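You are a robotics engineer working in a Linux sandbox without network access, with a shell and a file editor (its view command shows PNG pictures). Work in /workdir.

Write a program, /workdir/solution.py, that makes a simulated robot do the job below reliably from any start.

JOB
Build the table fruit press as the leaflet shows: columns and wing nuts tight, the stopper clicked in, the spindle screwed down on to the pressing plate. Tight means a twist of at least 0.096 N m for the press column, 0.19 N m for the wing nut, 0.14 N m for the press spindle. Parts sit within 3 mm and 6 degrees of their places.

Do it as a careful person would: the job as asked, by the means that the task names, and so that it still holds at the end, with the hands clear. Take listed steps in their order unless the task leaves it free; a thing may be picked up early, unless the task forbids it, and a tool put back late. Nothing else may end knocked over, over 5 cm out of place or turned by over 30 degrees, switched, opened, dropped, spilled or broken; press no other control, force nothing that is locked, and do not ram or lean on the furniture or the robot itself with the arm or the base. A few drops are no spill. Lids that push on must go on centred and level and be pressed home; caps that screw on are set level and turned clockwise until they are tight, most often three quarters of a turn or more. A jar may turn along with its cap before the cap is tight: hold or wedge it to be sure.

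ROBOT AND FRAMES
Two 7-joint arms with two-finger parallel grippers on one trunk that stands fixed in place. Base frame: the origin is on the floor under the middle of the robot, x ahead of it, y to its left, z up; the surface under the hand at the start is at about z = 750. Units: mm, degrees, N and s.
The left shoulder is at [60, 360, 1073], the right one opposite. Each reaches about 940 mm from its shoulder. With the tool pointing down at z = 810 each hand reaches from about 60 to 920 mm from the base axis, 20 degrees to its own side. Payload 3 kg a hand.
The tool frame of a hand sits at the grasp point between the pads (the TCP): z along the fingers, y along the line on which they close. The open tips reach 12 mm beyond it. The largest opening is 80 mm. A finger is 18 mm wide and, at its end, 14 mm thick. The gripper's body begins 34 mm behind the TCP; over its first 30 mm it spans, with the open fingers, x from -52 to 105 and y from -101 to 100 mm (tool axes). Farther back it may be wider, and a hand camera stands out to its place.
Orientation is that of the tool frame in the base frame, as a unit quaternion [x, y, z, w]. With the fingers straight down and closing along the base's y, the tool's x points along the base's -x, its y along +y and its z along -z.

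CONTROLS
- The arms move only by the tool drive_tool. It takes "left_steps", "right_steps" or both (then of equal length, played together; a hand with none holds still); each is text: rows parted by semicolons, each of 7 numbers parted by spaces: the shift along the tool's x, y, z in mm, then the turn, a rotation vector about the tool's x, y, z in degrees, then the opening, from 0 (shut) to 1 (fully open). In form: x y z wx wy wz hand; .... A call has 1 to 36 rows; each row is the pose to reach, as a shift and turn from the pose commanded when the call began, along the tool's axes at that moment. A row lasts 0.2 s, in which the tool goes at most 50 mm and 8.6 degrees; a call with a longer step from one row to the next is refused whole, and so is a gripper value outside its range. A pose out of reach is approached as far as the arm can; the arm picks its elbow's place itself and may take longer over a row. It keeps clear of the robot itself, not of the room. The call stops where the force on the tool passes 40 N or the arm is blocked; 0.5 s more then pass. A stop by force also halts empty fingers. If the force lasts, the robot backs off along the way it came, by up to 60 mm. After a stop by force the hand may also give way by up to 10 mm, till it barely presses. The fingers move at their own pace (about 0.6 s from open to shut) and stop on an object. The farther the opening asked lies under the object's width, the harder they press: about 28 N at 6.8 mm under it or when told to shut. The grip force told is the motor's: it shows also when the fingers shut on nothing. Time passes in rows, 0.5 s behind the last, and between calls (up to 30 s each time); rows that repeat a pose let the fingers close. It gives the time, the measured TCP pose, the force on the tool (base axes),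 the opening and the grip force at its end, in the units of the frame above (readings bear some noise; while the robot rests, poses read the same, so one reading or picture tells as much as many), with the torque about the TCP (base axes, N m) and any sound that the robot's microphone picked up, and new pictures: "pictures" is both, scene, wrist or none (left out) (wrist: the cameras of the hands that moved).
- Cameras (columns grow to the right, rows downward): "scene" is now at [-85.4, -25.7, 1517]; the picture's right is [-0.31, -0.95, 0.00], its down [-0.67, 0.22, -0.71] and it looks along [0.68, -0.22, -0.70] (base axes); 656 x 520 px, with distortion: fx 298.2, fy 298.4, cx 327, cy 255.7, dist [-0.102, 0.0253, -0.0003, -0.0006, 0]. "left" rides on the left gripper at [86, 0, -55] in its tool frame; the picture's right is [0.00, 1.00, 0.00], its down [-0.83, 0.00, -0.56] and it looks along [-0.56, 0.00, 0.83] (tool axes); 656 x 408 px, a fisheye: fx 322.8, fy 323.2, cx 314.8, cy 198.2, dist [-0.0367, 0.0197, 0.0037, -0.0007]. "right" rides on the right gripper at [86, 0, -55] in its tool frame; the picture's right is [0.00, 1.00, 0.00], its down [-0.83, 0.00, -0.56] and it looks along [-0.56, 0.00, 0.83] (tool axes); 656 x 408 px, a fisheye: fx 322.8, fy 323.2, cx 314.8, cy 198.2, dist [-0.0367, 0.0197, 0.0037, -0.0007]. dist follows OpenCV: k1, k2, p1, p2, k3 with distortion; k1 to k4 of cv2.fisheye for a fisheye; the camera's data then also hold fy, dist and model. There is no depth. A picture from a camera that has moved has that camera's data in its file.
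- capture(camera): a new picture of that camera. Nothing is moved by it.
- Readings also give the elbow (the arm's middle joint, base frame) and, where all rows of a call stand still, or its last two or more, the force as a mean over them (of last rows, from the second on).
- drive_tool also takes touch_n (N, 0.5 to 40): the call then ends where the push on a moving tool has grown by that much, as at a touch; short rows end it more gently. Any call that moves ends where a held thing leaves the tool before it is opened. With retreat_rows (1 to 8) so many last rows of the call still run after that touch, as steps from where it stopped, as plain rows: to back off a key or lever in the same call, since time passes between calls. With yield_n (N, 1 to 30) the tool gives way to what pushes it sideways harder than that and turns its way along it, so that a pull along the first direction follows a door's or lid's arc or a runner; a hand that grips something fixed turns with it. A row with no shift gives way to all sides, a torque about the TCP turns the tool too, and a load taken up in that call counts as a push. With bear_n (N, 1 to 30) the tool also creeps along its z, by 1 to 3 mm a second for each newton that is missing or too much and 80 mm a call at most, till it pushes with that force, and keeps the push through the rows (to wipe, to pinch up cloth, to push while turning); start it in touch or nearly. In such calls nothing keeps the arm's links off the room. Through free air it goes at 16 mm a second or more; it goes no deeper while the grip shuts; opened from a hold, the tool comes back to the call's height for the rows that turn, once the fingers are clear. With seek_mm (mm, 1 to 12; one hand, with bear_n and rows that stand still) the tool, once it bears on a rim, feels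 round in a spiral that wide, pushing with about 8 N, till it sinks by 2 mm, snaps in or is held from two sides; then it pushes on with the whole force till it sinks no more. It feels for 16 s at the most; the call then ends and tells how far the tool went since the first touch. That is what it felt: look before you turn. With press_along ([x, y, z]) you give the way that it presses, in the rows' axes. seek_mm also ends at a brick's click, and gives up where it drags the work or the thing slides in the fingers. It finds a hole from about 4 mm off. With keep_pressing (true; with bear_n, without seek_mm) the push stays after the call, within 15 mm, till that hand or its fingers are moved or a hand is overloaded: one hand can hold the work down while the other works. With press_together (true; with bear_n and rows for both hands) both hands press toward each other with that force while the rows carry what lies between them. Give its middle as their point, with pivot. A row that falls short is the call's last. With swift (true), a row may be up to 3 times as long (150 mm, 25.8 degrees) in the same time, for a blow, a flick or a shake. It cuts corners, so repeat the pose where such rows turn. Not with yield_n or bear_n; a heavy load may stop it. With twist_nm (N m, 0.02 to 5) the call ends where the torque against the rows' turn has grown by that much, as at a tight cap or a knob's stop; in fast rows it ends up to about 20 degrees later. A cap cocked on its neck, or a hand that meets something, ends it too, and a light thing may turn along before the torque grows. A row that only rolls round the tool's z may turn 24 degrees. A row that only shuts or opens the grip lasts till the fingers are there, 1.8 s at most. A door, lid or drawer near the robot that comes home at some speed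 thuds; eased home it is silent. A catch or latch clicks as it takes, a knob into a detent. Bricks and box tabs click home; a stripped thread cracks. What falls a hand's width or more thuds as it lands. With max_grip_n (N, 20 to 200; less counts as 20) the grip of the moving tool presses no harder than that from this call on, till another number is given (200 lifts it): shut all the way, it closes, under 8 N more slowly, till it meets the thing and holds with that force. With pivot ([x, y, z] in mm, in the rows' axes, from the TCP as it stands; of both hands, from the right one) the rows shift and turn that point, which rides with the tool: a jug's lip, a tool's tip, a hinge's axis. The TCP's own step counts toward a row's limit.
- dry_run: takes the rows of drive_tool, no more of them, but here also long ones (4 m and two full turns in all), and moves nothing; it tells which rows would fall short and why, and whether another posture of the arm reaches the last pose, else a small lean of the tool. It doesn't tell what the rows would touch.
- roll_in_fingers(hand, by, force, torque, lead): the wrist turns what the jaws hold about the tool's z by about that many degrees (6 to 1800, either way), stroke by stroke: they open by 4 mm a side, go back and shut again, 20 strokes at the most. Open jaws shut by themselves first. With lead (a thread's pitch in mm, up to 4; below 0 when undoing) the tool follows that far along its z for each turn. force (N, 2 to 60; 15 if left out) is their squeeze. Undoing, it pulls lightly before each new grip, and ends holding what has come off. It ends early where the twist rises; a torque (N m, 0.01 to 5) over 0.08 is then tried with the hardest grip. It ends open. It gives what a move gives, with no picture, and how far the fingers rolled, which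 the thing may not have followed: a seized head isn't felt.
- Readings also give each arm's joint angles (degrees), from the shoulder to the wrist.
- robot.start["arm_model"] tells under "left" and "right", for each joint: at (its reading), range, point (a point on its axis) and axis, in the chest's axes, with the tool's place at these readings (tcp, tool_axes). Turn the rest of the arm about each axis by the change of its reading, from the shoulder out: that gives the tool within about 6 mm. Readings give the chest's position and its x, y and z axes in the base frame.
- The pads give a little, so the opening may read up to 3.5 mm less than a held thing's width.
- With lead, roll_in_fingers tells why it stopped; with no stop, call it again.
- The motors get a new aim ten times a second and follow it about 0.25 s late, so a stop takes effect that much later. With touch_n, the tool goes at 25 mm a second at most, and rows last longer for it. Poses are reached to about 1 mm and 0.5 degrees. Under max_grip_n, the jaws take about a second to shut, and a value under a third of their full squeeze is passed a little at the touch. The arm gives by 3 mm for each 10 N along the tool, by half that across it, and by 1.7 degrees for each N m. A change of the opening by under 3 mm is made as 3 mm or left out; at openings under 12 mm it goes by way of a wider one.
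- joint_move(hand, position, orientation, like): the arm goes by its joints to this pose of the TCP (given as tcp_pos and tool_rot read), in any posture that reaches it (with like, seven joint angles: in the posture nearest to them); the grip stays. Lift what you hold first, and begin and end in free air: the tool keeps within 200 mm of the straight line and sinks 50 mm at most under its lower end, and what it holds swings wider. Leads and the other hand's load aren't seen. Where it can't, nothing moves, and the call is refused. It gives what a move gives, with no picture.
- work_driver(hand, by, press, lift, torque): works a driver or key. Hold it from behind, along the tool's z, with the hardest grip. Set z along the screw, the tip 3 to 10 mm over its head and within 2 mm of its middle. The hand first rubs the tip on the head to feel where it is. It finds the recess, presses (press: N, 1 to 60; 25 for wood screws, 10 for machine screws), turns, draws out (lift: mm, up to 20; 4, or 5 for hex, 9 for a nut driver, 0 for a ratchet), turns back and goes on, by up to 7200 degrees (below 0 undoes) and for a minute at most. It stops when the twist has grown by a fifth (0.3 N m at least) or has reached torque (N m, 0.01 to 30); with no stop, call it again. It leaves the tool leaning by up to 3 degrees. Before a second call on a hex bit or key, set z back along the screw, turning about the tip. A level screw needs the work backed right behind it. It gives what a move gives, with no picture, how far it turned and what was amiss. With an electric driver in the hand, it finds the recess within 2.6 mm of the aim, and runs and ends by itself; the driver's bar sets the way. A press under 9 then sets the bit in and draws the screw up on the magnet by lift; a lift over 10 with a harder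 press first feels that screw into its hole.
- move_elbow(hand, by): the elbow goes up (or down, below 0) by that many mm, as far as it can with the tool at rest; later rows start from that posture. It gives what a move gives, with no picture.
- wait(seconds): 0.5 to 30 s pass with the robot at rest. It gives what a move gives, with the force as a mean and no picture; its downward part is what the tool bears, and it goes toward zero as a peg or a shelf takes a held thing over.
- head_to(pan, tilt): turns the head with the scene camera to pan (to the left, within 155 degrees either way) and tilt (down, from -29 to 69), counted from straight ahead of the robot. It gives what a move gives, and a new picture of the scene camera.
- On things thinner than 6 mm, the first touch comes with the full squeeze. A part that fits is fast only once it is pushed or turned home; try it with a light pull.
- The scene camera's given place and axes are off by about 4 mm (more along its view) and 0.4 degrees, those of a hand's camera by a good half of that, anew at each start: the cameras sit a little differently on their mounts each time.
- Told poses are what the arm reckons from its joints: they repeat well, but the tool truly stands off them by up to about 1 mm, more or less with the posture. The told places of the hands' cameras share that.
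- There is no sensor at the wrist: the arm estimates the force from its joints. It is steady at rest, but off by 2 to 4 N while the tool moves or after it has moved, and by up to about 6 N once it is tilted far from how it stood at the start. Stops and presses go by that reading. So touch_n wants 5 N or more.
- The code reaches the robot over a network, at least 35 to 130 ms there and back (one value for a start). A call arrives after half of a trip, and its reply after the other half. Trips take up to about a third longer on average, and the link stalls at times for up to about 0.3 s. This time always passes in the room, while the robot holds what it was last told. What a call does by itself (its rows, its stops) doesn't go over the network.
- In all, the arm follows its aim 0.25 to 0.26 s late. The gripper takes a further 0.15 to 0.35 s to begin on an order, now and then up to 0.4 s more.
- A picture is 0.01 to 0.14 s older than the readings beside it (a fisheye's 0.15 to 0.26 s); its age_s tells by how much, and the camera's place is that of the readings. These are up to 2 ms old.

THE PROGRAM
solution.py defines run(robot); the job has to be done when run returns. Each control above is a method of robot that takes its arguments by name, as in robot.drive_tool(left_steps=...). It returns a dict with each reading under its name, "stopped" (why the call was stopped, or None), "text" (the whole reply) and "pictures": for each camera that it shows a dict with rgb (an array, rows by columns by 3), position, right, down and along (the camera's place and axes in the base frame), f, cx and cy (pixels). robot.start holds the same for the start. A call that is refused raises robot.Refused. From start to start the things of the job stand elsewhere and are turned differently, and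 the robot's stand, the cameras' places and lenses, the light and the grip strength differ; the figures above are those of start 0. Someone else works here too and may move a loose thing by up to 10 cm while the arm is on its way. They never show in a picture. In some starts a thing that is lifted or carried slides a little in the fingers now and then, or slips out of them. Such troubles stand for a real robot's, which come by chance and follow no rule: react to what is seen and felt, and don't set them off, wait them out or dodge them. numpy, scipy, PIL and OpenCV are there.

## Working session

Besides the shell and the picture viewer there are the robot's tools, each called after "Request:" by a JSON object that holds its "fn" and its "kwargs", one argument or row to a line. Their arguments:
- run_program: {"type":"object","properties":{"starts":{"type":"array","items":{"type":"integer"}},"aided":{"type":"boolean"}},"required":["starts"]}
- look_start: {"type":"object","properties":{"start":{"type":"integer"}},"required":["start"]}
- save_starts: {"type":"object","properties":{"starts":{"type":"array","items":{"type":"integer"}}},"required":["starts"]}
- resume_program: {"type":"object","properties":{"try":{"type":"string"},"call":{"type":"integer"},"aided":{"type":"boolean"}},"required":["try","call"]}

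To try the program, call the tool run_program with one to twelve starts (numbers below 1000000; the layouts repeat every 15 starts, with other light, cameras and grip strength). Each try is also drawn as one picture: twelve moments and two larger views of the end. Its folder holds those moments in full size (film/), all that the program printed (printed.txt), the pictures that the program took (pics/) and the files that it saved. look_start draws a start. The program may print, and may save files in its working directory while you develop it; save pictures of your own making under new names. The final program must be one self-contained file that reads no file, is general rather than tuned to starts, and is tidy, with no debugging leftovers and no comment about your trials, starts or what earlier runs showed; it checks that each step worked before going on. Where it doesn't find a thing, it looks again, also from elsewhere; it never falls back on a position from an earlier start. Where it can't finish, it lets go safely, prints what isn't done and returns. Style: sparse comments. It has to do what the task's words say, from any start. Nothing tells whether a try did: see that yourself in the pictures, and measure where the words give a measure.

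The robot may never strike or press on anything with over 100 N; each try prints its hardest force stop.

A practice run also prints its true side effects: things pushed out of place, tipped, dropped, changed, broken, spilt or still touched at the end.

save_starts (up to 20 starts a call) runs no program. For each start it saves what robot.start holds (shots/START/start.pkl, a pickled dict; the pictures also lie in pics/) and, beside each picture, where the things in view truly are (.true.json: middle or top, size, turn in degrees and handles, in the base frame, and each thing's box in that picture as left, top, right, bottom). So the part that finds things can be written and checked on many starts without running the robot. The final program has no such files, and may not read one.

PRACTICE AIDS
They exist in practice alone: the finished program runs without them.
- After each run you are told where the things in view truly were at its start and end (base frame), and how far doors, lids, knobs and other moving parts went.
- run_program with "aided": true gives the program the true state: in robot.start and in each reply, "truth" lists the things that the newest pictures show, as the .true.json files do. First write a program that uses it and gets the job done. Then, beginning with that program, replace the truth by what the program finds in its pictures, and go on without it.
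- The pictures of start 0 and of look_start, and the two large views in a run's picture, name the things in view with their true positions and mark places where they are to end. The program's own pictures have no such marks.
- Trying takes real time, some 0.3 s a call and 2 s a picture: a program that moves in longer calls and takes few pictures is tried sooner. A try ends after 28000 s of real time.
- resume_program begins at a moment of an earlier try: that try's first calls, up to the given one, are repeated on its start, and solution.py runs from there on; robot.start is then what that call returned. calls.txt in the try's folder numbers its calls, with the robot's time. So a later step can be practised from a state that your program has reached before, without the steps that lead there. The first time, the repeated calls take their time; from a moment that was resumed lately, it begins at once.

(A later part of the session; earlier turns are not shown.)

```bash
cd /workdir; cat src/35_world.py src/40_plan.py
```

```text
# ---------------------------------------------------------------- the kit

class Grip:
    """Where the middle of the pads meets a part. With no `axis` they may close from any side of it.

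    A `rough` grip serves only to lay the part down elsewhere.
    """

    def __init__(self, point, axis, width, cost=0.0, rough=False):
        self.point, self.axis, self.width = np.array(point, float), axis, width
        self.cost, self.rough = cost, rough


class Thread:
    """How far a part sinks and turns till it is tight, and how the fingers get back past its wings."""

    def __init__(self, travel, degrees, stroke, opening, lift=0):
        self.travel, self.degrees, self.stroke, self.opening, self.lift = travel, degrees, stroke, opening, lift


class Kind:
    """A kind of part.

    `rests` are the ways in which it can lie, each with the turn after which it looks the same. `seats` are its
    places on the base and `stands` those on the board, each with the depth by which it enters them.
    """

    def __init__(self, name, shape, rests, grips, seats, stands=(), rounded=False, thread=None, least=0.24):
        self.name, self.shape, self.rests, self.grips = name, shape, rests, grips
        self.seats, self.stands, self.rounded, self.thread, self.least = seats, stands, rounded, thread, least


class Part(Thing):
    def __init__(self, kind, pose=None):
        super().__init__(kind.shape, pose)
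        self.kind, self.in_stand = kind, pose is not None
        self.seat, self.done, self.last_seen = None, False, None


LEVEL = np.eye(3)
PINS = [frame((x, -190, 0)) for x in (-15, 50)]
RISERS = frame((150, 0, 10))
KINDS = {kind.name: kind for kind in (
    Kind('stopper', STOPPER, [(turn(X, 86), 360), (turn(X, 180), 0)],
         [Grip((0, 0, 31.5), None, 17.5), Grip((0, 0, 34), None, 17.5, 0.4), Grip((0, 0, 36), None, 17.5, 1.2),
          Grip((0, 0, 24), None, 17, 1, rough=True), Grip((0, 0, 13), None, 15.4, 1, rough=True),
          Grip((0, 0, 19.2), Z, 38.4, 2, rough=True)],
         seats=[(frame((-71, 0, 18.5)), 5.8)], stands=[(frame((-90, -190, 5.3)), 7)], rounded=True),
    Kind('column', COLUMN, [(LEVEL, 0), (SIDEWAYS, 360)],
         [Grip((0, 0, 94), None, 15.7), Grip((0, 0, 75), None, 15.7, rough=True)],
         seats=[(frame((0, y, 40)), 9.5) for y in (-105, 105)], stands=[(pin, 8) for pin in PINS],
         rounded=True, thread=Thread(4.5, 1100, 300, 25), least=0.18),
    Kind('slat', SLAT, [(turn(Y, 90), 180), (SIDEWAYS, 180), (LEVEL, 180)],
         [Grip((0, 0, 78), X, 8.4), Grip((0, 0, 72), Y, 22.6, 1, rough=True), Grip((0, 0, 66), X, 8.4, 1, rough=True)],
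         seats=[(moved(pocket, 24 * Z), 16) for pocket in POCKETS], stands=[(slot, 13.5) for slot in SLOTS]),
    Kind('hoop', HOOP, [(LEVEL, 180)],
         [Grip((x, 0, 13), Y, 13.6) for x in (-70, 70)]
         + [Grip(53 * heading(a) + 13 * Z, heading(a), 15.5, 2, rough=True) for a in (45, 90, 135, 225, 270, 315)],
         seats=[(frame((0, 0, 93)), 16)], least=0.3),
    Kind('plate', PLATE, [(LEVEL, 0), (turn(X, 107), 360)],
         [Grip((0, 0, 84), None, 27.8), Grip((0, 0, 90), None, 27.8, 0.5), Grip((0, 0, 55), None, 27.8, 1, rough=True)],
         seats=[(frame((0, 0, 24)), 16)], rounded=True, least=0.3),
    Kind('bar', BAR, [(LEVEL, 180), (turn(Y, 90), 360)],
         [Grip((0, 0, 13), X, 30), Grip((0, 25, 9), Z, 18, 2, rough=True)]
         + [Grip((0, y, 13), X, 30, abs(y) / 30, rough=abs(y) > 80) for y in (-100, -72, 72, 100)],
         seats=[(frame((0, 0, 133)), 30)]),
    Kind('nut', NUT, [(LEVEL, 180), (turn(X, 124), 360), (SIDEWAYS, 360)],
         [Grip((0, 0, 10.7), Y, 16.1), Grip((0, 0, 15), X, 38.4, 1, rough=True)]
         + [Grip((x, 0, 17), Y, 3.5, 3, rough=True) for x in (-18.5, 18.5)],
         seats=[(frame((0, y, 157.7)), 5.3) for y in (-105, 105)], thread=Thread(6.7, 2190, 180, 45)),
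    Kind('spindle', SPINDLE, [(turn(X, 86), 360)],
         [Grip((0, 0, 72), Y, 19.5), Grip((0, 0, 44), None, 11.5, rough=True),
          Grip((0, 0, 38), None, 11.5, 0.7, rough=True), Grip((0, 0, 69.7), Z, 19.5, 3, rough=True)],
         seats=[(frame((0, 0, 136)), 19)], stands=[(frame((-15, -305, 1)), 25)], thread=Thread(13, 1300, 180, 32, 22)))}


# ---------------------------------------------------------------- the table top

@functools.lru_cache(100)
def footprint(shape, pose_bytes):
    """The top of a shape at each millimetre, as pieces of a height map."""
    pose, patches = np.frombuffer(pose_bytes).reshape(4, 4), []
    for points, planes in zip(shape.pieces, shape.planes @ inverse(pose)):
        cells = carry(pose, points)[:, :2] - Relief.CORNER
        low = np.clip(cells.min(0) - 5, 0, Relief.SIZE).astype(int)
        high = np.clip(cells.max(0) + 6, 0, Relief.SIZE).astype(int)
        x, y = (np.arange(low[k], high[k], dtype=np.float32) + Relief.CORNER[k] for k in (0, 1))
        top, bottom = np.inf, -np.inf
        for a, b, c, d in np.unique(planes, axis=0).tolist():
            level = -(a * x[:, None] + b * y + d) / (c if abs(c) > 1e-4 else 1e-4)
            top, bottom = (np.minimum(top, level), bottom) if c > -1e-4 else (top, np.maximum(bottom, level))
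        patches.append((np.s_[low[0]:high[0], low[1]:high[1]], np.where(top >= bottom, top, 0)))
    return patches


class Relief:
    """A height map of things, which can be read with the things widened or narrowed."""
    CORNER, SIZE = (300, -900), (900, 1800)

    def __init__(self, things):
        self.maps = {0: np.zeros(self.SIZE, np.float32)}
        for thing in things:
            for cells, top in footprint(thing.shape, thing.pose.tobytes()):
                np.maximum(self.maps[0][cells], top, out=self.maps[0][cells])

    def height(self, points, widen=0):
        if widen not in self.maps:
            form = cv2.MORPH_ELLIPSE if abs(widen) < 10 else cv2.MORPH_RECT
            kernel = cv2.getStructuringElement(form, (2 * abs(widen) + 1,) * 2)
            self.maps[widen] = (cv2.dilate if widen > 0 else cv2.erode)(self.maps[0], kernel)
        return self.maps[widen][tuple(np.clip(points[..., k] - self.CORNER[k] + 0.5, 0, self.SIZE[k] - 1).astype(int)
                                      for k in (0, 1))]

    def rise(self, points, widen=0):
        """How far the points have to rise to be clear."""
        return (self.height(points, widen) - points[..., 2]).max(-1)


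def oddness(views, things, points):
    """How thickly unexplained edges lie about each point of the table, in the views that show it."""
    levels = []
    for view in views:
        uv, distance = view.project(points), norm(points - view.eye, axis=1)
        bare = view.cover([thing for thing in things if thing.shape is TABLE], 0) & ~view.hidden
        bare &= ~view.cover([thing for thing in things if isinstance(thing, Part)], 2)
        shown = view.inside(uv, 12) & bare[view.cell(uv)] & (distance < 480)
        dense = cv2.GaussianBlur((view.strange.any(0) & bare).astype(np.float32), (0, 0), 9)
        levels.append(np.where(shown, np.minimum(dense[view.cell(uv)], 0.1), np.nan))
    count = np.isfinite(levels).sum(0)
    return (np.nansum(np.sqrt(levels), 0) / (count + 0.5)) ** 2


def guesses(kind, at, views, ground):
    """Likely poses of a part near a point, resting on the ground, the best first, and whether that is uneven."""
    shape, found = kind.shape, []
    step = 1.2 + shape.radius / 17
    shifts = grid(*[step * np.arange(-7, 8)] * 2)
    around = np.array([heading(a) for a in range(0, 360, 30)])
    slope = np.clip(ground.height(at + 0.8 * shape.radius * around), at[2] - 14, at[2] + 14) @ around
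    leans = [LEVEL]
    if norm(slope) > 8:
        leans += [turn(unit(np.cross(slope, Z)), share * np.degrees(12 / shape.radius)) for share in (0.4, 0.8, 1.2)]
    for (rest, period), lean in itertools.product(kind.rests, leans):
        for yaw in range(0, max(period, 1), 12):
            rot = lean @ turn(Z, yaw) @ rest
            pose = frame(at - rot @ shape.middle, rot)
            points = carry(pose, shape.points[::len(shape.points) // 80 + 1])
            rise = ground.rise(points + shifts[:, None], -3)
            scores = sweep(shape, moved(pose, np.median(rise) * Z), shifts + np.outer(rise - np.median(rise), Z),
                           views, 0.7 * step)
            best = scores.argmax()
            found.append((scores[best], moved(pose, shifts[best] + rise[best] * Z)))
    return sorted(found, key=lambda guess: -guess[0]), len(leans) > 1


def polish(kind, pose, views, things, uneven):
    """Fits a resting part from a rough pose. Gives the agreement and the pose."""
    shape, lean = kind.shape, 8 if uneven else 1
    spread = (4, 4, 3 if uneven else 1, lean, lean, 10)
    pose = fit(shape, pose, views, things, spread, reaches=(7, 5, 4, 3))
    if not kind.rounded:
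        pose = slide(shape, [spun(pose, Z, a) for a in range(0, 180, 5)], np.zeros((1, 3)), views, 1.2)
    pose = fit(shape, pose, views, things, spread, reaches=(4, 3, 2, 2))
    taken = any(norm(carry(pose, shape.middle) - thing.middle) < 9 for thing in things if thing.shape is shape)
    return 0 if taken else agreement(shape, pose, views, things), pose


def locate(kind, views, things, near=None, reach=1000, hint=None):
    """How well the views show a part that is not among the things, and in which pose."""
    for view in views:
        view.explain(things)
    shape = kind.shape
    best = (0, None) if hint is None else polish(kind, hint, views, things, True)
    ground = Relief([thing for thing in things if not isinstance(thing, Part)])
    points = grid(np.arange(310, 1150, 5), np.arange(-890, 890, 5))
    points[:, 2] = ground.height(points, 6)
    points = points[(points[:, 2] > 0) & (Relief([t for t in things if t.shape is LEAFLET]).height(points) == 0)]
    if near is not None:
        points = points[norm((points - near)[:, :2], axis=1) < reach]
    heat = oddness(views, things, points + 8 * Z)
    for _ in range(10):
        if not len(heat) or heat.max() < 0.004 or best[0] > kind.least + 0.09:
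            break
        at = points[heat.argmax()]
        for _ in range(3):
            close = norm((points - at)[:, :2], axis=1) < 1.2 * shape.radius
            at = heat[close] ** 2 @ points[close] / (heat[close] ** 2).sum()
        heat[heat.argmax()] = 0
        heat[norm((points - at)[:, :2], axis=1) < 8 + 0.6 * shape.radius] = 0
        at[2] = ground.height(at)
        sharp = sorted((view for view in views if view.shows(at + 8 * Z)), key=lambda view: norm(view.eye - at))[:4]
        likely, uneven = guesses(kind, at, sharp, ground)
        for score, pose in likely[:4]:
            if score > 0.5 * kind.least:
                best = max(best, polish(kind, pose, sharp, things, uneven), key=lambda one: one[0])
    return best


# ---------------------------------------------------------------- planning

Grasp = collections.namedtuple('Grasp', 'pose opening width cost rough')
Goal = collections.namedtuple('Goal', 'host local depth cost')
Leg = collections.namedtuple('Leg', 'cost arm grasp source goal')
BACK = frame(-35 * Z)
MOST_LEAN = 63


def skin(low, high, step):
    """Points on the faces of a box."""
    lines = [np.linspace(a, b, int(np.ceil((b - a) / step)) + 1) for a, b in zip(low, high)]
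    points = np.stack(np.meshgrid(*lines), -1).reshape(-1, 3)
    return points[(np.isclose(points, low) | np.isclose(points, high)).any(1)]


BODY = np.concatenate([skin(piece.min(0), piece.max(0), 17) for piece in PALM.pieces + CAMERA.pieces])
TIP = np.concatenate([skin((-9, 0, -7), (9, 14, 12), 6.4)] + [
    skin((-10, inner, z), (10, outer, z), 10) for z, inner, outer in ((-13, 2, 18), (-19, 4, 22), (-25, 5, 26), (-32, 8, 26))])


def tips(gap):
    return carry(np.array(fingers(gap)), TIP).reshape(-1, 3)


def downward(pose):
    return -pose[2, :3]


def snags(shape, grasp):
    """Whether the hand would meet the part itself, other than with its pads."""
    coming = np.concatenate([np.r_[tips(grasp.opening), BODY] - back * Z for back in (0, 12, 24)])
    for points, margin in ((coming, 1.5), (tips(grasp.width + 1.5), 0)):
        points = carry(grasp.pose, points)
        points = points[((points > shape.points.min(0) - 2) & (points < shape.points.max(0) + 2)).all(1)]
        if ((shape.planes[..., :3] @ points.T + shape.planes[..., 3:]).max(1) < margin).any():
            return True
    return False


def grasps(kind, down):
    """The ways to take a part that rests with this direction of it downward, as tool poses in its frame."""
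    found, lying = [], abs(down[2]) < 0.9
    for grip, sign in itertools.product(kind.grips, (1, -1)):
        y = sign * (grip.axis if grip.axis is not None else unit(np.cross(Z, down)) if lying else Y)
        below = unit(down - dot(down, y) * y)
        low = (kind.shape.points @ down).max() - grip.point @ down < 35
        for pitch in np.arange(-180, 180, 7.5):
            z = turn(y, pitch) @ (-Z if abs(y[2]) < 0.5 else below)
            if dot(z, down) < np.cos(np.radians(MOST_LEAN)) or abs(dot(y, down)) > 0.65:
                continue
            for short, spare in itertools.product((0, 2, 4, 6, 8.5) if low or lying else (0, 3), (12, 7)):
                pose = frame(grip.point - short * below - 3 * z, np.array([np.cross(y, z), y, z]).T)
                cost = grip.cost + 0.1 * short + (short / 7) ** 4 + 0.8 * (spare < 12)
                rough = grip.rough or bool(kind.thread and (pitch or short))
                found.append(Grasp(pose, grip.width + spare, grip.width, cost, rough))
    return found


def strain(arm, tools, relief, lift=0):
    """What tool poses cost the arm: infinite where it can't take them, also when lifted."""
    far, bend, roll, joints = arm.posture(tools)
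    raised = tools.copy()
    raised[:, 2, 3] += lift
    far = np.maximum(far, arm.posture(raised)[0])
    cost = (np.degrees(np.arccos(np.clip(-tools[:, 2, 2], -1, 1))) / 35) ** 2
    for value, easy, scale, most in ((far, 690, 22, 716), (bend, 5, 22, 45), (abs(roll), 135, 16, 158)):
        cost += np.where(value < most, (np.maximum(value - easy, 0) / scale) ** 2, np.inf)
    for pose in arm.shunned:
        cost += 4 * (norm(tools[:, :3, 3] - pose[:3, 3], axis=1) < 30) * ((tools[:, :3, :3] * pose[:3, :3]).sum((1, 2)) > 2.9)
    return np.where(relief.rise(joints, 40) < -55, cost, np.inf)


def charge(cost, tools, relief, checks):
    """Adds to the cost of each pose at which points of the hand come too near to things."""
    for points, widen, margin, price in checks:
        live = np.flatnonzero(np.isfinite(cost))
        for some in np.array_split(live, len(live) * len(points) // 400000 + 1):
            cost[some] += np.where(relief.rise(carry(tools[some], points), widen) > -margin, price, 0)
    return cost


def sight(relief, targets, tools):
    """Whether the way from each target to the hand's camera is free."""
    way = carry(tools, LENS[None, :3, 3]) - targets[:, None]
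    return relief.rise(targets[:, None] + way * np.linspace(0.08, 0.8, 19)[:, None]) < 0


def prices(arm, options, poses, wanted, relief, lift):
    """The cost of holding a part with each grasp at each pose, for the wanted pairs."""
    table = np.full((len(options), len(poses)), np.inf)
    holds, lift = np.array([option.pose for option in options]), np.broadcast_to(lift, len(poses))
    wanted = wanted & (holds[:, :3, 2] @ -poses[:, 2, :3].T > np.cos(np.radians(MOST_LEAN)))
    sizes = np.array([(option.opening, option.width) for option in options])
    for opening, width in np.unique(sizes, axis=0):
        rows, columns = np.nonzero(wanted & (sizes == (opening, width)).all(1)[:, None])
        near = np.r_[tips(opening), tips(width)[::3]]
        checks = ((BODY[::11], 9, 5, np.inf), (near[::9], 2, 1, np.inf), (near, 2, 1, np.inf), (BODY, 9, 5, np.inf),
                  (carry(BACK, np.r_[near, BODY][::5]), 5, 1, np.inf), (near[::2], 5, 1, 0.6), (BODY[::3], 18, 12, 0.6))
        for first in range(0, len(rows), 20000):
            row, column = rows[first:first + 20000], columns[first:first + 20000]
            tools = poses[column] @ holds[row]
            cost = charge(strain(arm, tools, relief, lift[column]), tools, relief, checks)
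            table[row, column] = cost + 0.4 * ~sight(relief, poses[column, :3, 3] + 25 * Z, moved_up(tools, 25))
    return table


def moved_up(poses, by):
    return frame(by * Z) @ poses


def legs(arms, kind, sources, goals, here, there):
    """For each of the poses in which a part may rest, the cheapest way to one of the goals, or None."""
    options, best = grasps(kind, downward(sources[0])), [None] * len(sources)
    if not options or not goals:
        return best
    sources, targets = np.array(sources), np.array([goal.host.pose @ goal.local for goal in goals])
    final = np.array([goal.host.shape is BASE for goal in goals])
    allowed = ~np.outer([option.rough for option in options], final)
    for arm in arms:
        probe = prices(arm, options, sources, allowed.any(1)[:, None], here, 30) if len(sources) < 50 else None
        leave = prices(arm, options, targets, allowed if probe is None else allowed & np.isfinite(probe).any(1)[:, None],
                       there, np.where(final, 90, 30)) + [goal.cost for goal in goals]
        live = [np.isfinite(row).any() and not snags(kind.shape, option) for option, row in zip(options, leave)]
        take = prices(arm, options, sources, np.array(live)[:, None], here, 30) if probe is None else probe
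        total = take + np.where(live, leave.min(1) + [option.cost for option in options], np.inf)[:, None]
        for source, option in enumerate(total.argmin(0)):
            if total[option, source] < (best[source].cost if best[source] else np.inf):
                best[source] = Leg(total[option, source], arm, options[option], sources[source],
                                   goals[leave[option].argmin()])
    return best


def takings(part):
    """The poses in which a part may be gripped as if it stood so, each with a cost."""
    if part.kind.rounded:
        return [(spun(part.pose, Z, a), 0) for a in range(0, 360, 15)]
    skews = (0, -4, 4, -8, 8, -11, 11, -14, 14) if part.shape is BAR else (0,)
    return [(spun(part.pose, Y, a, (0, 0, 13)), abs(a) / 4) for a in skews]


def places(kind, host, holes, others):
    """Goals at those of the seats or stands that are empty."""
    step = 15 if kind.rounded or kind.thread else 180
    return [Goal(host, spun(local, Z, a), depth, 0) for local, depth in holes for a in range(0, 360, step)
            if all(norm((host.pose @ local - thing.pose)[:3, 3]) > 15 for thing in others if thing.shape is kind.shape)]


def nearest_rest(kind, rest, down):
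    """A way to rest, spun about the part's axis to come nearest to how it rests now."""
    return max((rest @ turn(Z, a) for a in range(0, 360, 3 if kind.rounded else 180)), key=lambda rot: -rot[2] @ down)


def spots(kind, rest, board, relief, near, avoid=None):
    """Goals on bare, flat ground."""
    shape, found = kind.shape, []
    cloud = np.concatenate([scale * (shape.points[::len(shape.points) // 70 + 1] - shape.middle) for scale in (1, 0.6, 0.2)])
    centres = grid(np.arange(-122, 160, 35), np.arange(-490, 491, 35))
    for yaw in range(0, 360, 30):
        rot = turn(Z, yaw) @ rest
        points = carry(board.pose, centres[:, None] + cloud @ rot.T)
        top = relief.height(points, 12).max(1)
        flat = (top - relief.height(points, -6).min(1) < 0.7) & (abs(top - board.pose[2, 3] + 6) < 7)
        if avoid is not None:
            flat &= norm((points - avoid)[..., :2], axis=2).min(1) > 120
        costs = norm((points.mean(1) - near)[:, :2], axis=1) / 400
        costs += sum(0.5 * (relief.height(points, widen).max(1) > top + 13) for widen in (22, 40))
        for centre, level, cost in zip(centres[flat], top[flat] - board.pose[2, 3], costs[flat]):
            pose = at_height(frame(centre - rot @ shape.middle, rot), level - (shape.points @ rot[2]).min())
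            found.append(Goal(board, pose, 0, cost))
    return found


def leaning(kind, goals, down):
    """The goals, and the same with the part let go while it still leans towards how it rested before."""
    found = list(goals)
    if goals and not goals[0].depth:
        first = goals[0].local
        way, points = between(downward(first), down), kind.shape.points
        for angle in (14, 28) if tilt(first) < 45 else (20, 40):
            if angle < norm(way) + 7:
                lean = spun(np.eye(4), unit(way), -angle, kind.shape.middle)
                rise = frame((carry(first, points)[:, 2].min() - carry(first @ lean, points)[:, 2].min()) * Z)
                found += [goal._replace(local=rise @ goal.local @ lean, cost=goal.cost + angle / 14) for goal in goals]
    return found


def route(arms, part, base, board, now, later, direct=True, avoid=None):
    """The first leg of the cheapest way to a seat, by way of stands or bare ground if need be.

    The things stand as in `now` for that leg and as in `later` for those after it.
    """
    kind, down = part.kind, downward(part.pose)
    here, there, both = Relief(now), Relief(later), Relief(now + later)
    sources, extras = zip(*takings(part))
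    rests = [LEVEL] if kind.shape in (HOOP, PLATE, BAR, NUT) else []
    rests += [rest for rest, _ in kind.rests if rest[2, 2] < 0.9 and (not rests or down[2] > -0.7)][:1]
    stations = [functools.partial(places, kind, board, kind.stands, now)] * bool(kind.stands) + [
        functools.partial(spots, kind, nearest_rest(kind, rest, down), board, both, part.middle, avoid) for rest in rests]
    onward = places(kind, base, kind.seats, later)
    goals, best = onward if direct else [], None
    for station in [list] + stations:
        stops = station()
        if stops:
            ways = legs(arms, kind, [board.pose @ stop.local for stop in stops], onward, there, there)
            stops = [stop._replace(cost=stop.cost + way.cost + 3) for stop, way in zip(stops, ways) if way]
            goals = leaning(kind, sorted(stops, key=lambda stop: stop.cost)[:700], down)
            onward = onward + goals
        for leg, extra in zip(legs(arms, kind, sources, goals, here, here), extras):
            if leg and (not best or leg.cost + extra < best.cost):
                best = leg._replace(cost=leg.cost + extra)
        if best and best.cost < 10:
            break
        goals = []
    return best


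def viewpoint(arm, target, distance, relief, earlier):
    """The best pose, and its cost, from which the hand's camera sees a point other than as in the earlier views."""
    tools, costs = [], []
    for yaw, lean, farther in itertools.product(range(0, 360, 15), (0, 17, 34), (1, 1.2, 1.5)):
        rot = turn(Z, yaw) @ turn(Y, lean) @ DOWN
        along = rot @ LENS[:3, 2]
        tools.append(frame(target - farther * distance * along - rot @ LENS[:3, 3], rot))
        alike = sum(max(0, 1 - norm(between(unit(target - view.eye), along)) / 50) for view in earlier)
        costs.append(4 * (farther - 1) + 4 * alike)
    tools = np.array(tools)
    costs += strain(arm, tools, relief) + abs(arm.posture(tools)[2] - arm.posture(arm.aim)[2]) / 250
    costs += 3 * ~sight(relief, np.tile(target + 4 * Z, (len(tools), 1)), tools)
    costs = charge(costs, tools, relief, [(np.r_[tips(80), BODY][::2], 22, 18, np.inf)])
    return costs.min(), tools[costs.argmin()]


def overpass(arm, start, goal, relief, points):
    """The two corners of a way up, across and down that keeps the points clear of things."""
    level = max(start[2, 3], goal[2, 3])
    poses = np.array([at_height(start, level)] + arm.steps(at_height(start, level), [at_height(goal, level)], 20, 8))
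    cloud = carry(poses, points)
    rise = max(0, relief.rise(cloud, 22).max() + 18, relief.rise(arm.posture(poses)[3], 40).max() + 60)
    if norm((goal - start)[:2, 3]) > 60:
        rise = max(rise, 880 - cloud[..., 2].min())
    return [arm.in_reach(at_height(pose, level + rise)) for pose in (start, goal)]
```

```bash
cd /workdir; cat src/50_job.py
```

```text
# ---------------------------------------------------------------- the job

SURVEY = {'right': [(170, -20), (130, -190), (130, -360), (20, -470), (-90, -350), (-90, -190), (-130, -20)],
          'left': [(-50, 280), (-100, 150), (130, 130), (130, 330), (-50, 300)]}
PECKS = [(0, 0), (0, 1.3), (0, -1.3), (1.2, 0), (-1.2, 0), (1.2, 1.5), (-1.2, 1.5), (-1.2, -1.5), (1.2, -1.5),
         (0, 2.8), (0, -2.8)]


class Job:
    def __init__(self, robot):
        self.robot = robot
        self.right, self.left = self.arms = Arm(robot, 'right'), Arm(robot, 'left')
        self.base = self.board = self.leaflet = None
        self.fixed, self.parts = [], []

    def things(self, *but):
        return [thing for thing in self.fixed + self.parts if thing.pose is not None and thing not in but]

    # Moving and looking

    def park(self, arm):
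        home = upright((400, np.copysign(600, arm.shoulder[1]), 1100), 0)
        if norm((arm.pose - home)[:3, 3]) > 30:
            self.go(arm, home, arm.opening)

    def go(self, arm, goal, opening):
        """Goes up, across and down, as high as the things on the way ask for."""
        points = np.r_[tips(max(opening, arm.opening, arm.gap)), BODY][::2]
        if arm.load:
            points = np.r_[points, carry(arm.hold, arm.load.shape.points[::3])]
        pace = (45, 15) if arm.load else (70, 19)
        for _ in range(2):
            up, over = overpass(arm, arm.aim, goal, Relief(self.things()), points)
            rising = arm.steps(arm.aim, [up, up], *pace) if up[2, 3] > arm.aim[2, 3] + 2 else []
            poses = arm.steps(up, [over, over, goal] if over[2, 3] > goal[2, 3] + 2 else [goal], *pace) + [goal] * 2
            if arm.drive(rising + poses, [arm.opening] * len(rising) + [opening] * len(poses), swift=True):
                miss = inverse(arm.aim) @ arm.pose
                arm.aim = arm.aim @ nudge(0.5 * np.r_[miss[:3, 3], rotvec(miss[:3, :3])])
                return
            if arm.stopped:
                break
        arm.shunned.append(goal)
        raise Trouble('the %s arm did not get there' % arm.side)

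    def travel(self, arm, goal, opening):
        self.park(self.left if arm is self.right else self.right)
        self.go(arm, goal, opening)

    def look(self, target, count=1, distance=200, arms=None, earlier=()):
        """Views of a point from several sides."""
        views, relief = [], Relief(self.things())
        for _ in range(count):
            choices = [(*viewpoint(arm, target, distance, relief, [*earlier, *views]), arm) for arm in arms or self.arms]
            cost, pose, arm = min(choices, key=lambda one: one[0] + norm((one[1] - one[2].pose)[:3, 3]) / 300)
            if np.isfinite(cost):
                self.travel(arm, pose, 80)
                views.append(arm.view())
        return views

    def survey(self, arm, earlier=()):
        views = []
        for x, y in SURVEY[arm.side]:
            target = carry(self.board.pose, (x, y, 8))
            near = [view for view in [*earlier, *views] if norm(view.project(target) - view.centre) < 60]
            views += self.look(target, 1, 250, [arm], near)
        return views

    # Finding things

    def lay_out(self, board):
        """Puts down what the kit has at set places on its board."""
        self.board = Thing(BOARD, board)
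        self.fixed = [self.base, self.board, self.leaflet, Thing(LABEL, board), Thing(TABLE, board @ frame((-174, 0, -12)))]
        homes = {'column': PINS, 'slat': SLOTS[::-1], 'bar': [RISERS], 'nut': [None] * 2}
        self.parts = [Part(kind, None if home is None else board @ home)
                      for kind in KINDS.values() for home in homes.get(kind.name, [None])]

    def find_bench(self):
        picture = self.robot.start['pictures']['scene']
        for pan in (-10, -35, 15, None):
            scene = View(picture)
            at, score = red_disc(scene, 795)
            if score > 0.5:
                break
            if pan is None:
                raise Trouble('the base of the press is not in sight')
            for arm in self.arms:
                self.park(arm)
            picture = self.robot.head_to(pan=pan, tilt=45)['pictures']['scene']
        self.base, self.leaflet = Thing(BASE, frame((*at[:2], 762))), Thing(LEAFLET, None)
        self.lay_out(self.base.pose)
        scene.explain(self.things())
        turns = [spun(self.base.pose @ frame((265, 0, -12)), Z, a) for a in range(-24, 25, 3)]
        pose = slide(LEAFLET, turns, grid(np.arange(-70, 71, 10), np.arange(-400, 401, 10)), [scene], 8)
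        self.leaflet.pose = fit(LEAFLET, pose, [scene], [], (20, 20, 0.1, 0.1, 0.1, 5), pose, (8, 6, 4, 3))

    def measure_base(self):
        """Finds the base and the mounting error of the right hand's camera together."""
        views = []
        for _ in range(3):
            views += self.look(carry(self.base.pose, 30 * Z), 4, 235, [self.right], views)
            find_fingers(views)
            for view in views:
                view.explain([])
            turns = [spun(self.base.pose, Z, a) for a in range(-8, 9, 4)]
            pose = slide(BASE, turns, grid(*[np.arange(-40, 41, 4)] * 2), views, 4)
            spread = (10, 10, 8, 0.01, 0.01, 5)
            pose = fit(BASE, pose, views, [], spread, pose, (8, 6, 4), None, 500)
            pose = fit(BASE, pose, views, [], spread, pose, (4, 3, 3, 2, 2), LENS_SPREAD, 500)
            if agreement(BASE, pose, views, []) > 0.2:
                self.base.pose, self.right.lens = pose, inverse(views[0].told) @ views[0].pose
                self.lay_out(pose)
                return views
        raise Trouble('the base of the press is not clear to see')

    def take_stock(self):
        self.find_bench()
        views = self.measure_base() + self.survey(self.right)
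        board = self.board.pose
        self.lay_out(fit(BOARD, board, views, self.things(self.board), (1.5, 1.5, 0.01, 0.01, 0.01, 1), board, most=800))
        lefts = self.survey(self.left)
        find_fingers(lefts)
        fit(BOARD, self.board.pose, lefts, self.things(self.board), (0.5, 0.5, 0.5, 0.01, 0.01, 0.1), self.board.pose,
            (6, 4, 3, 2, 2), LENS_SPREAD, 800)
        self.left.lens = inverse(lefts[0].told) @ lefts[0].pose
        views += lefts
        self.leaflet.pose = fit(LEAFLET, self.leaflet.pose, views, self.things(self.leaflet), (10, 10, 0.1, 0.1, 0.1, 3),
                                self.leaflet.pose, (10, 8, 6, 4, 3))
        for name in ('hoop', 'plate', 'spindle', 'nut', 'stopper'):
            for part in self.of_kind(name):
                score, pose = locate(part.kind, views, self.things())
                if score > part.kind.least:
                    part.pose = pose
                elif pose is not None:
                    part.last_seen = carry(pose, part.shape.middle)

    def of_kind(self, name):
        return [part for part in self.parts if part.kind.name == name]

    def find(self, part):
        """Looks closely at a part where it is thought to be, and else searches the table for it."""
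        kind, earlier = part.kind, []
        near = part.last_seen if part.pose is None else part.middle
        part.in_stand = False
        for search in range(3):
            if search or near is None:
                earlier += self.survey(self.right, earlier) + self.survey(self.left, earlier)
                pose = locate(kind, earlier[-12:], self.things(part))[1]
                near = None if pose is None else carry(pose, kind.shape.middle)
            for count in (2, 3) * (near is not None):
                part.views = self.look(near, count)
                score, pose = locate(kind, part.views, self.things(part), near, 160, part.pose)
                if score > 0.6 * kind.least:
                    way, near = norm(carry(pose, kind.shape.middle) - near), carry(pose, kind.shape.middle)
                    part.pose = pose if score > kind.least else None
                    if score > kind.least and way < 30:
                        return
            part.pose = None
        raise Trouble('it is not to be found')

    # Carrying parts

    def plan(self, part, later=None, **options):
        """The next leg for a part, one that the arm is known to get through."""
        for _ in range(5):
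            now = self.things(part)
            leg = route(self.arms, part, self.base, self.board, now, later or now, **options)
            if not leg:
                return None
            self.park(self.left if leg.arm is self.right else self.right)
            ends = [leg.source @ leg.grasp.pose, leg.goal.host.pose @ leg.goal.local @ leg.grasp.pose]
            ways = [[leg.arm.in_reach(at_height(end, 980)), end] for end in ends]
            if leg.arm.can_pass(ways[0] + ways[0][:1] + ways[1]):
                return leg
            leg.arm.shunned.append(ends[leg.arm.can_pass(ways[0])])
        return None

    def pick(self, part, leg):
        arm, grasp = leg.arm, leg.grasp
        taking = inverse(part.pose) @ leg.source @ grasp.pose
        self.travel(arm, part.pose @ taking @ BACK, grasp.opening)
        view, others = arm.view(), self.things(part)
        spread = (1.5, 1.5, 0.3, 1.5, 1.5, 2) if part.in_stand else (2, 2, 0.7, 1.5, 1.5, 4)
        pose = fit(part.shape, part.pose, [view] + part.views, others, spread, frame(part.pose[:3, 3]), (6, 4, 3, 2))
        view.explain(others)
        if agreement(part.shape, pose, [view], others) < 0.5 * part.kind.least:
            raise Trouble('it is no longer where it was')
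        part.pose = pose
        tool = pose @ taking
        arm.move(tool @ frame(-24 * Z))
        arm.settle(tool @ frame(-24 * Z), within=0.7)
        if arm.feel((tool - arm.pose)[:3, 3], 7):
            if norm((tool - arm.pose)[:3, 3]) > 2.5:
                arm.shunned.append(tool)
                raise Trouble('the fingers met something')
            arm.shift(0.7 * Z)
        else:
            arm.settle(tool, within=0.6)
        arm.fingers(0)
        if not -4 < arm.gap - grasp.width < 2.5:
            arm.shunned.append(tool)
            arm.fingers(grasp.opening)
            raise Trouble('the fingers did not shut on it')
        slip = inverse(arm.pose) @ tool
        arm.hold = nudge(np.r_[slip[:3, 3] * [1, 0, 1], rotvec(slip[:3, :3]) * Y]) @ inverse(grasp.pose)
        arm.load, arm.grasp = part, grasp
        part.pose, part.views, part.in_stand = None, [], False
        arm.shift(24 * Z, step=12)

    def see_load(self, arm, goal):
        """Measures how the part sits in the fingers and where its goal is; tells how much that changed."""
        view, shape, host = arm.view(), arm.load.shape, goal.host
        before = (host.pose @ goal.local - arm.pose @ arm.hold)[:3, 3]
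        pads, pose = arm.pose @ frame(3 * Z), arm.pose @ arm.hold
        if goal.depth:
            host.pose = fit(host.shape, host.pose, [view], self.things(host) + [Thing(shape, pose)],
                            (1.5, 1.5, 0.01, 0.01, 0.01, 0.7), host.pose, (6, 4, 3, 2), most=600)
        rivals = [spun(pads, Y, a) @ inverse(pads) @ pose for a in (0, -3, 3, -6, 6, -10, 10, -14, 14, -19, 19, -25, 25)]
        slides = grid(*[np.arange(-9, 9.1, 1.5)] * 2) @ pads[:3, [0, 2, 1]].T
        score, pose = refit(shape, pose, [view], self.things(), (0.5, 0.3, 0.4, 0.3, 1, 0.3), pads, rivals, slides)
        if score > 0.4 * arm.load.kind.least:
            arm.hold = inverse(arm.pose) @ pose
        return norm((host.pose @ goal.local - arm.pose @ arm.hold)[:3, 3] - before)

    @staticmethod
    def above(arm, goal, height, aside=(0, 0)):
        """The tool pose that holds the part this high over its goal."""
        return moved(goal.host.pose @ goal.local @ frame((*aside, 0)), height * Z) @ inverse(arm.hold)

    @staticmethod
    def left_to_go(arm, goal):
        return (arm.pose @ arm.hold - goal.host.pose @ goal.local)[2, 3]

    def enter(self, arm, goal):
        """Lowers the part into its goal, feeling for the way in; tells whether it went in."""
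        kind = arm.load.kind
        force = 22 if kind.shape is STOPPER and goal.host is self.base else 6
        pecking = kind.shape in (STOPPER, SLAT)
        height = goal.depth + 3
        for aside in PECKS if pecking else PECKS[:1] * 3:
            pose = self.above(arm, goal, height, aside)
            arm.move(pose, step=15)
            arm.settle(pose, arm.hold[:3, 3])
            arm.feel(-(height + (4 if goal.depth else 8)) * Z, force)
            if goal.depth and self.left_to_go(arm, goal) > 0.6 * goal.depth and not pecking:
                arm.bear(8, seek_mm=3)
            if not goal.depth or self.left_to_go(arm, goal) < 0.6 * goal.depth:
                if goal.depth and self.left_to_go(arm, goal) > 1.5:
                    arm.feel(-(self.left_to_go(arm, goal) + 3) * Z, max(force, 10))
                return True
            height = self.left_to_go(arm, goal) + 2.5
            if height > goal.depth + 12:
                break
        return False

    def put(self, arm, goal):
        cloud = carry(goal.host.pose @ goal.local, arm.load.shape.points)
        low = goal.depth + 10
        high = max(low, Relief(self.things()).rise(cloud, 9) + 10)
        self.travel(arm, self.above(arm, goal, high), 0)
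        for _ in range(3):
            for _ in range(3):
                change = self.see_load(arm, goal)
                if change < 2.5 and self.left_to_go(arm, goal) < low + 15:
                    break
                if change > 2.5:
                    arm.move(self.above(arm, goal, max(low, self.left_to_go(arm, goal))), rest=2)
                else:
                    arm.move(self.above(arm, goal, self.left_to_go(arm, goal)))
                    if not arm.move(self.above(arm, goal, low), rest=2):
                        raise Trouble('it caught on the way down')
            if self.enter(arm, goal):
                return
            arm.shift(10 * Z, rest=2)
        raise Trouble('it does not go in')

    def let_go(self, arm):
        part = arm.load
        part.pose, arm.load = arm.pose @ arm.hold, None
        arm.fingers(arm.grasp.opening)
        self.back_off(arm)

    @staticmethod
    def back_off(arm):
        arm.move(arm.in_reach(arm.aim @ BACK), rest=2)
        arm.raise_elbow()

    def transfer(self, part, leg):
        arm, goal = leg.arm, leg.goal
        self.pick(part, leg)
        self.put(arm, goal)
        if goal.host is self.base:
            part.seat = goal
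            if part.kind.thread:
                return self.screw(arm, part)
        self.let_go(arm)
        if goal.depth:
            part.pose = goal.host.pose @ goal.local
        part.in_stand = bool(goal.depth) and goal.host is self.board

    # Fastening

    def screw(self, arm, part):
        """Turns a part that sits on its thread, stroke by stroke, till the twist says that it is tight."""
        thread, seat = part.kind.thread, self.base.pose @ part.seat.local
        grip = seat[:3, 3] + (part.kind.grips[0].point[2] + 3.3) * Z
        arm.load = None
        part.pose = arm.pose @ arm.hold
        if tilt(arm.aim @ frame(rot=DOWN)) > 1.5 or norm((arm.pose[:3, 3] - grip)[:2]) > 1.5:
            arm.fingers(thread.opening)
            arm.move(upright(grip, arm.split(arm.aim)[6]))
        turned, stops, winged = 0, 0, part.shape is not COLUMN
        angle = arm.posture(arm.aim)[2] + thread.stroke / 2
        while stops < 2 and turned < (thread.degrees + 900 if winged else thread.degrees - 220):
            left = thread.travel * max(0, 1 - turned / thread.degrees)
            if angle > 10:
                angle = angle if winged else min(angle, thread.degrees - 200 - turned)
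                before, slow = arm.posture(arm.pose)[2], turned + angle > thread.degrees - 450
                sink = min(left, thread.travel * angle / thread.degrees)
                poses = [arm.aim] * (3 if arm.opening else 0)
                poses += arm.rolled(arm.aim, angle, sink, 8 if stops else 15 if slow and winged else 23.5)
                free = arm.drive(poses, [0] * len(poses), swift=True, twist_nm=0.3 if stops else 0.4)
                if not free and not any(word in arm.stopped for word in ('torque', 'twist')):
                    raise Trouble('the hand was stopped while it turned')
                turned += before - arm.posture(arm.pose)[2]
                stops = 0 if free else stops + 1
                left -= sink
            arm.fingers(thread.opening)
            part.pose = frame(seat[:3, 3] + (left - thread.travel) * Z, (arm.pose @ arm.hold)[:3, :3])
            if stops == 2:
                break
            back = 20 if stops else thread.stroke if winged else thread.stroke / 2 - arm.posture(arm.aim)[2]
            if arm.posture(arm.aim)[2] + back > 155:
                back = 0
            poses = [arm.aim] + arm.rolled(arm.aim, -back - 0.01, 0, 23.5)
            end = frame(arm.aim[:3, 3] + (grip + (left - thread.travel) * Z - arm.pose[:3, 3]) * [0.5, 0.5, 0.8],
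                        upright(grip, arm.split(poses[-1])[6])[:3, :3])
            if thread.lift and back > 30:
                poses = [moved(pose, thread.lift * Z) for pose in poses[:1] + poses + poses[-1:]] + [end]
            else:
                poses = poses[1:-1] + [end]
            if not arm.drive(poses, [thread.opening] * len(poses), swift=True):
                raise Trouble('the hand was stopped while it went back')
            angle = 65 if stops else arm.posture(arm.aim)[2] + thread.stroke / 2
        tight = stops == 2 if winged else any(arm.tighten(500, 0.2, 1.25) for _ in range(2))
        self.back_off(arm)
        if not tight:
            raise Trouble('it does not get tight')

    def reach_for(self, part, at, yaws, opening):
        """Brings the best placed hand down to a point on a part that is in its seat."""
        relief = Relief(self.things(part))
        tools = np.array([upright(at, yaw) for yaw in yaws])
        checks = [(tips(opening), 2, 1, np.inf), (BODY, 9, 5, np.inf)]
        costs = np.array([charge(strain(arm, tools, relief, 35), tools, relief, checks)
                          + abs(arm.posture(tools)[2] - arm.posture(arm.aim)[2]) / 400
                          + norm(arm.pose[:3, 3] - at) / 300 for arm in self.arms])
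        if not np.isfinite(costs.min()):
            raise Trouble('no hand gets at it')
        side, yaw = np.unravel_index(costs.argmin(), costs.shape)
        arm, tool = self.arms[side], tools[yaw]
        self.travel(arm, tool @ frame(-22 * Z), opening)
        arm.settle(tool @ frame(-22 * Z), within=0.6)
        return arm, tool

    def screw_on(self, part):
        """Takes up a part again that is on its thread but not yet tight."""
        seat = self.base.pose @ part.seat.local
        at = np.r_[seat[:2, 3], part.pose[2, 3] + part.kind.grips[0].point[2] + 3.3]
        yaws = bearing(part.pose[:3, 0]) + np.arange(0, 360, 15 if part.kind.rounded else 180)
        arm, tool = self.reach_for(part, at, yaws, part.kind.thread.opening)
        if arm.feel((tool - arm.pose)[:3, 3], 7):
            raise Trouble('the fingers met something')
        arm.hold = inverse(arm.pose) @ part.pose
        self.screw(arm, part, part.kind.thread.degrees * np.clip((seat - part.pose)[2, 3] / part.kind.thread.travel, 0, 1))

    def click_in(self, part):
        """Presses on the stopper with the shut fingers till it clicks."""
        top = carry(self.base.pose @ part.seat.local, 38.4 * Z)
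        arm, _ = self.reach_for(part, top + 12 * Z, range(0, 360, 15), 0)
        arm.feel(-28 * Z, 7)
        for newtons in (14, 22, 30):
            if not arm.clicked:
                arm.bear(newtons)
        if not arm.clicked:
            arm.shift(-6 * Z, step=1)
        arm.aim = arm.pose
        self.back_off(arm)
        if not arm.clicked:
            raise Trouble('it did not click')
```

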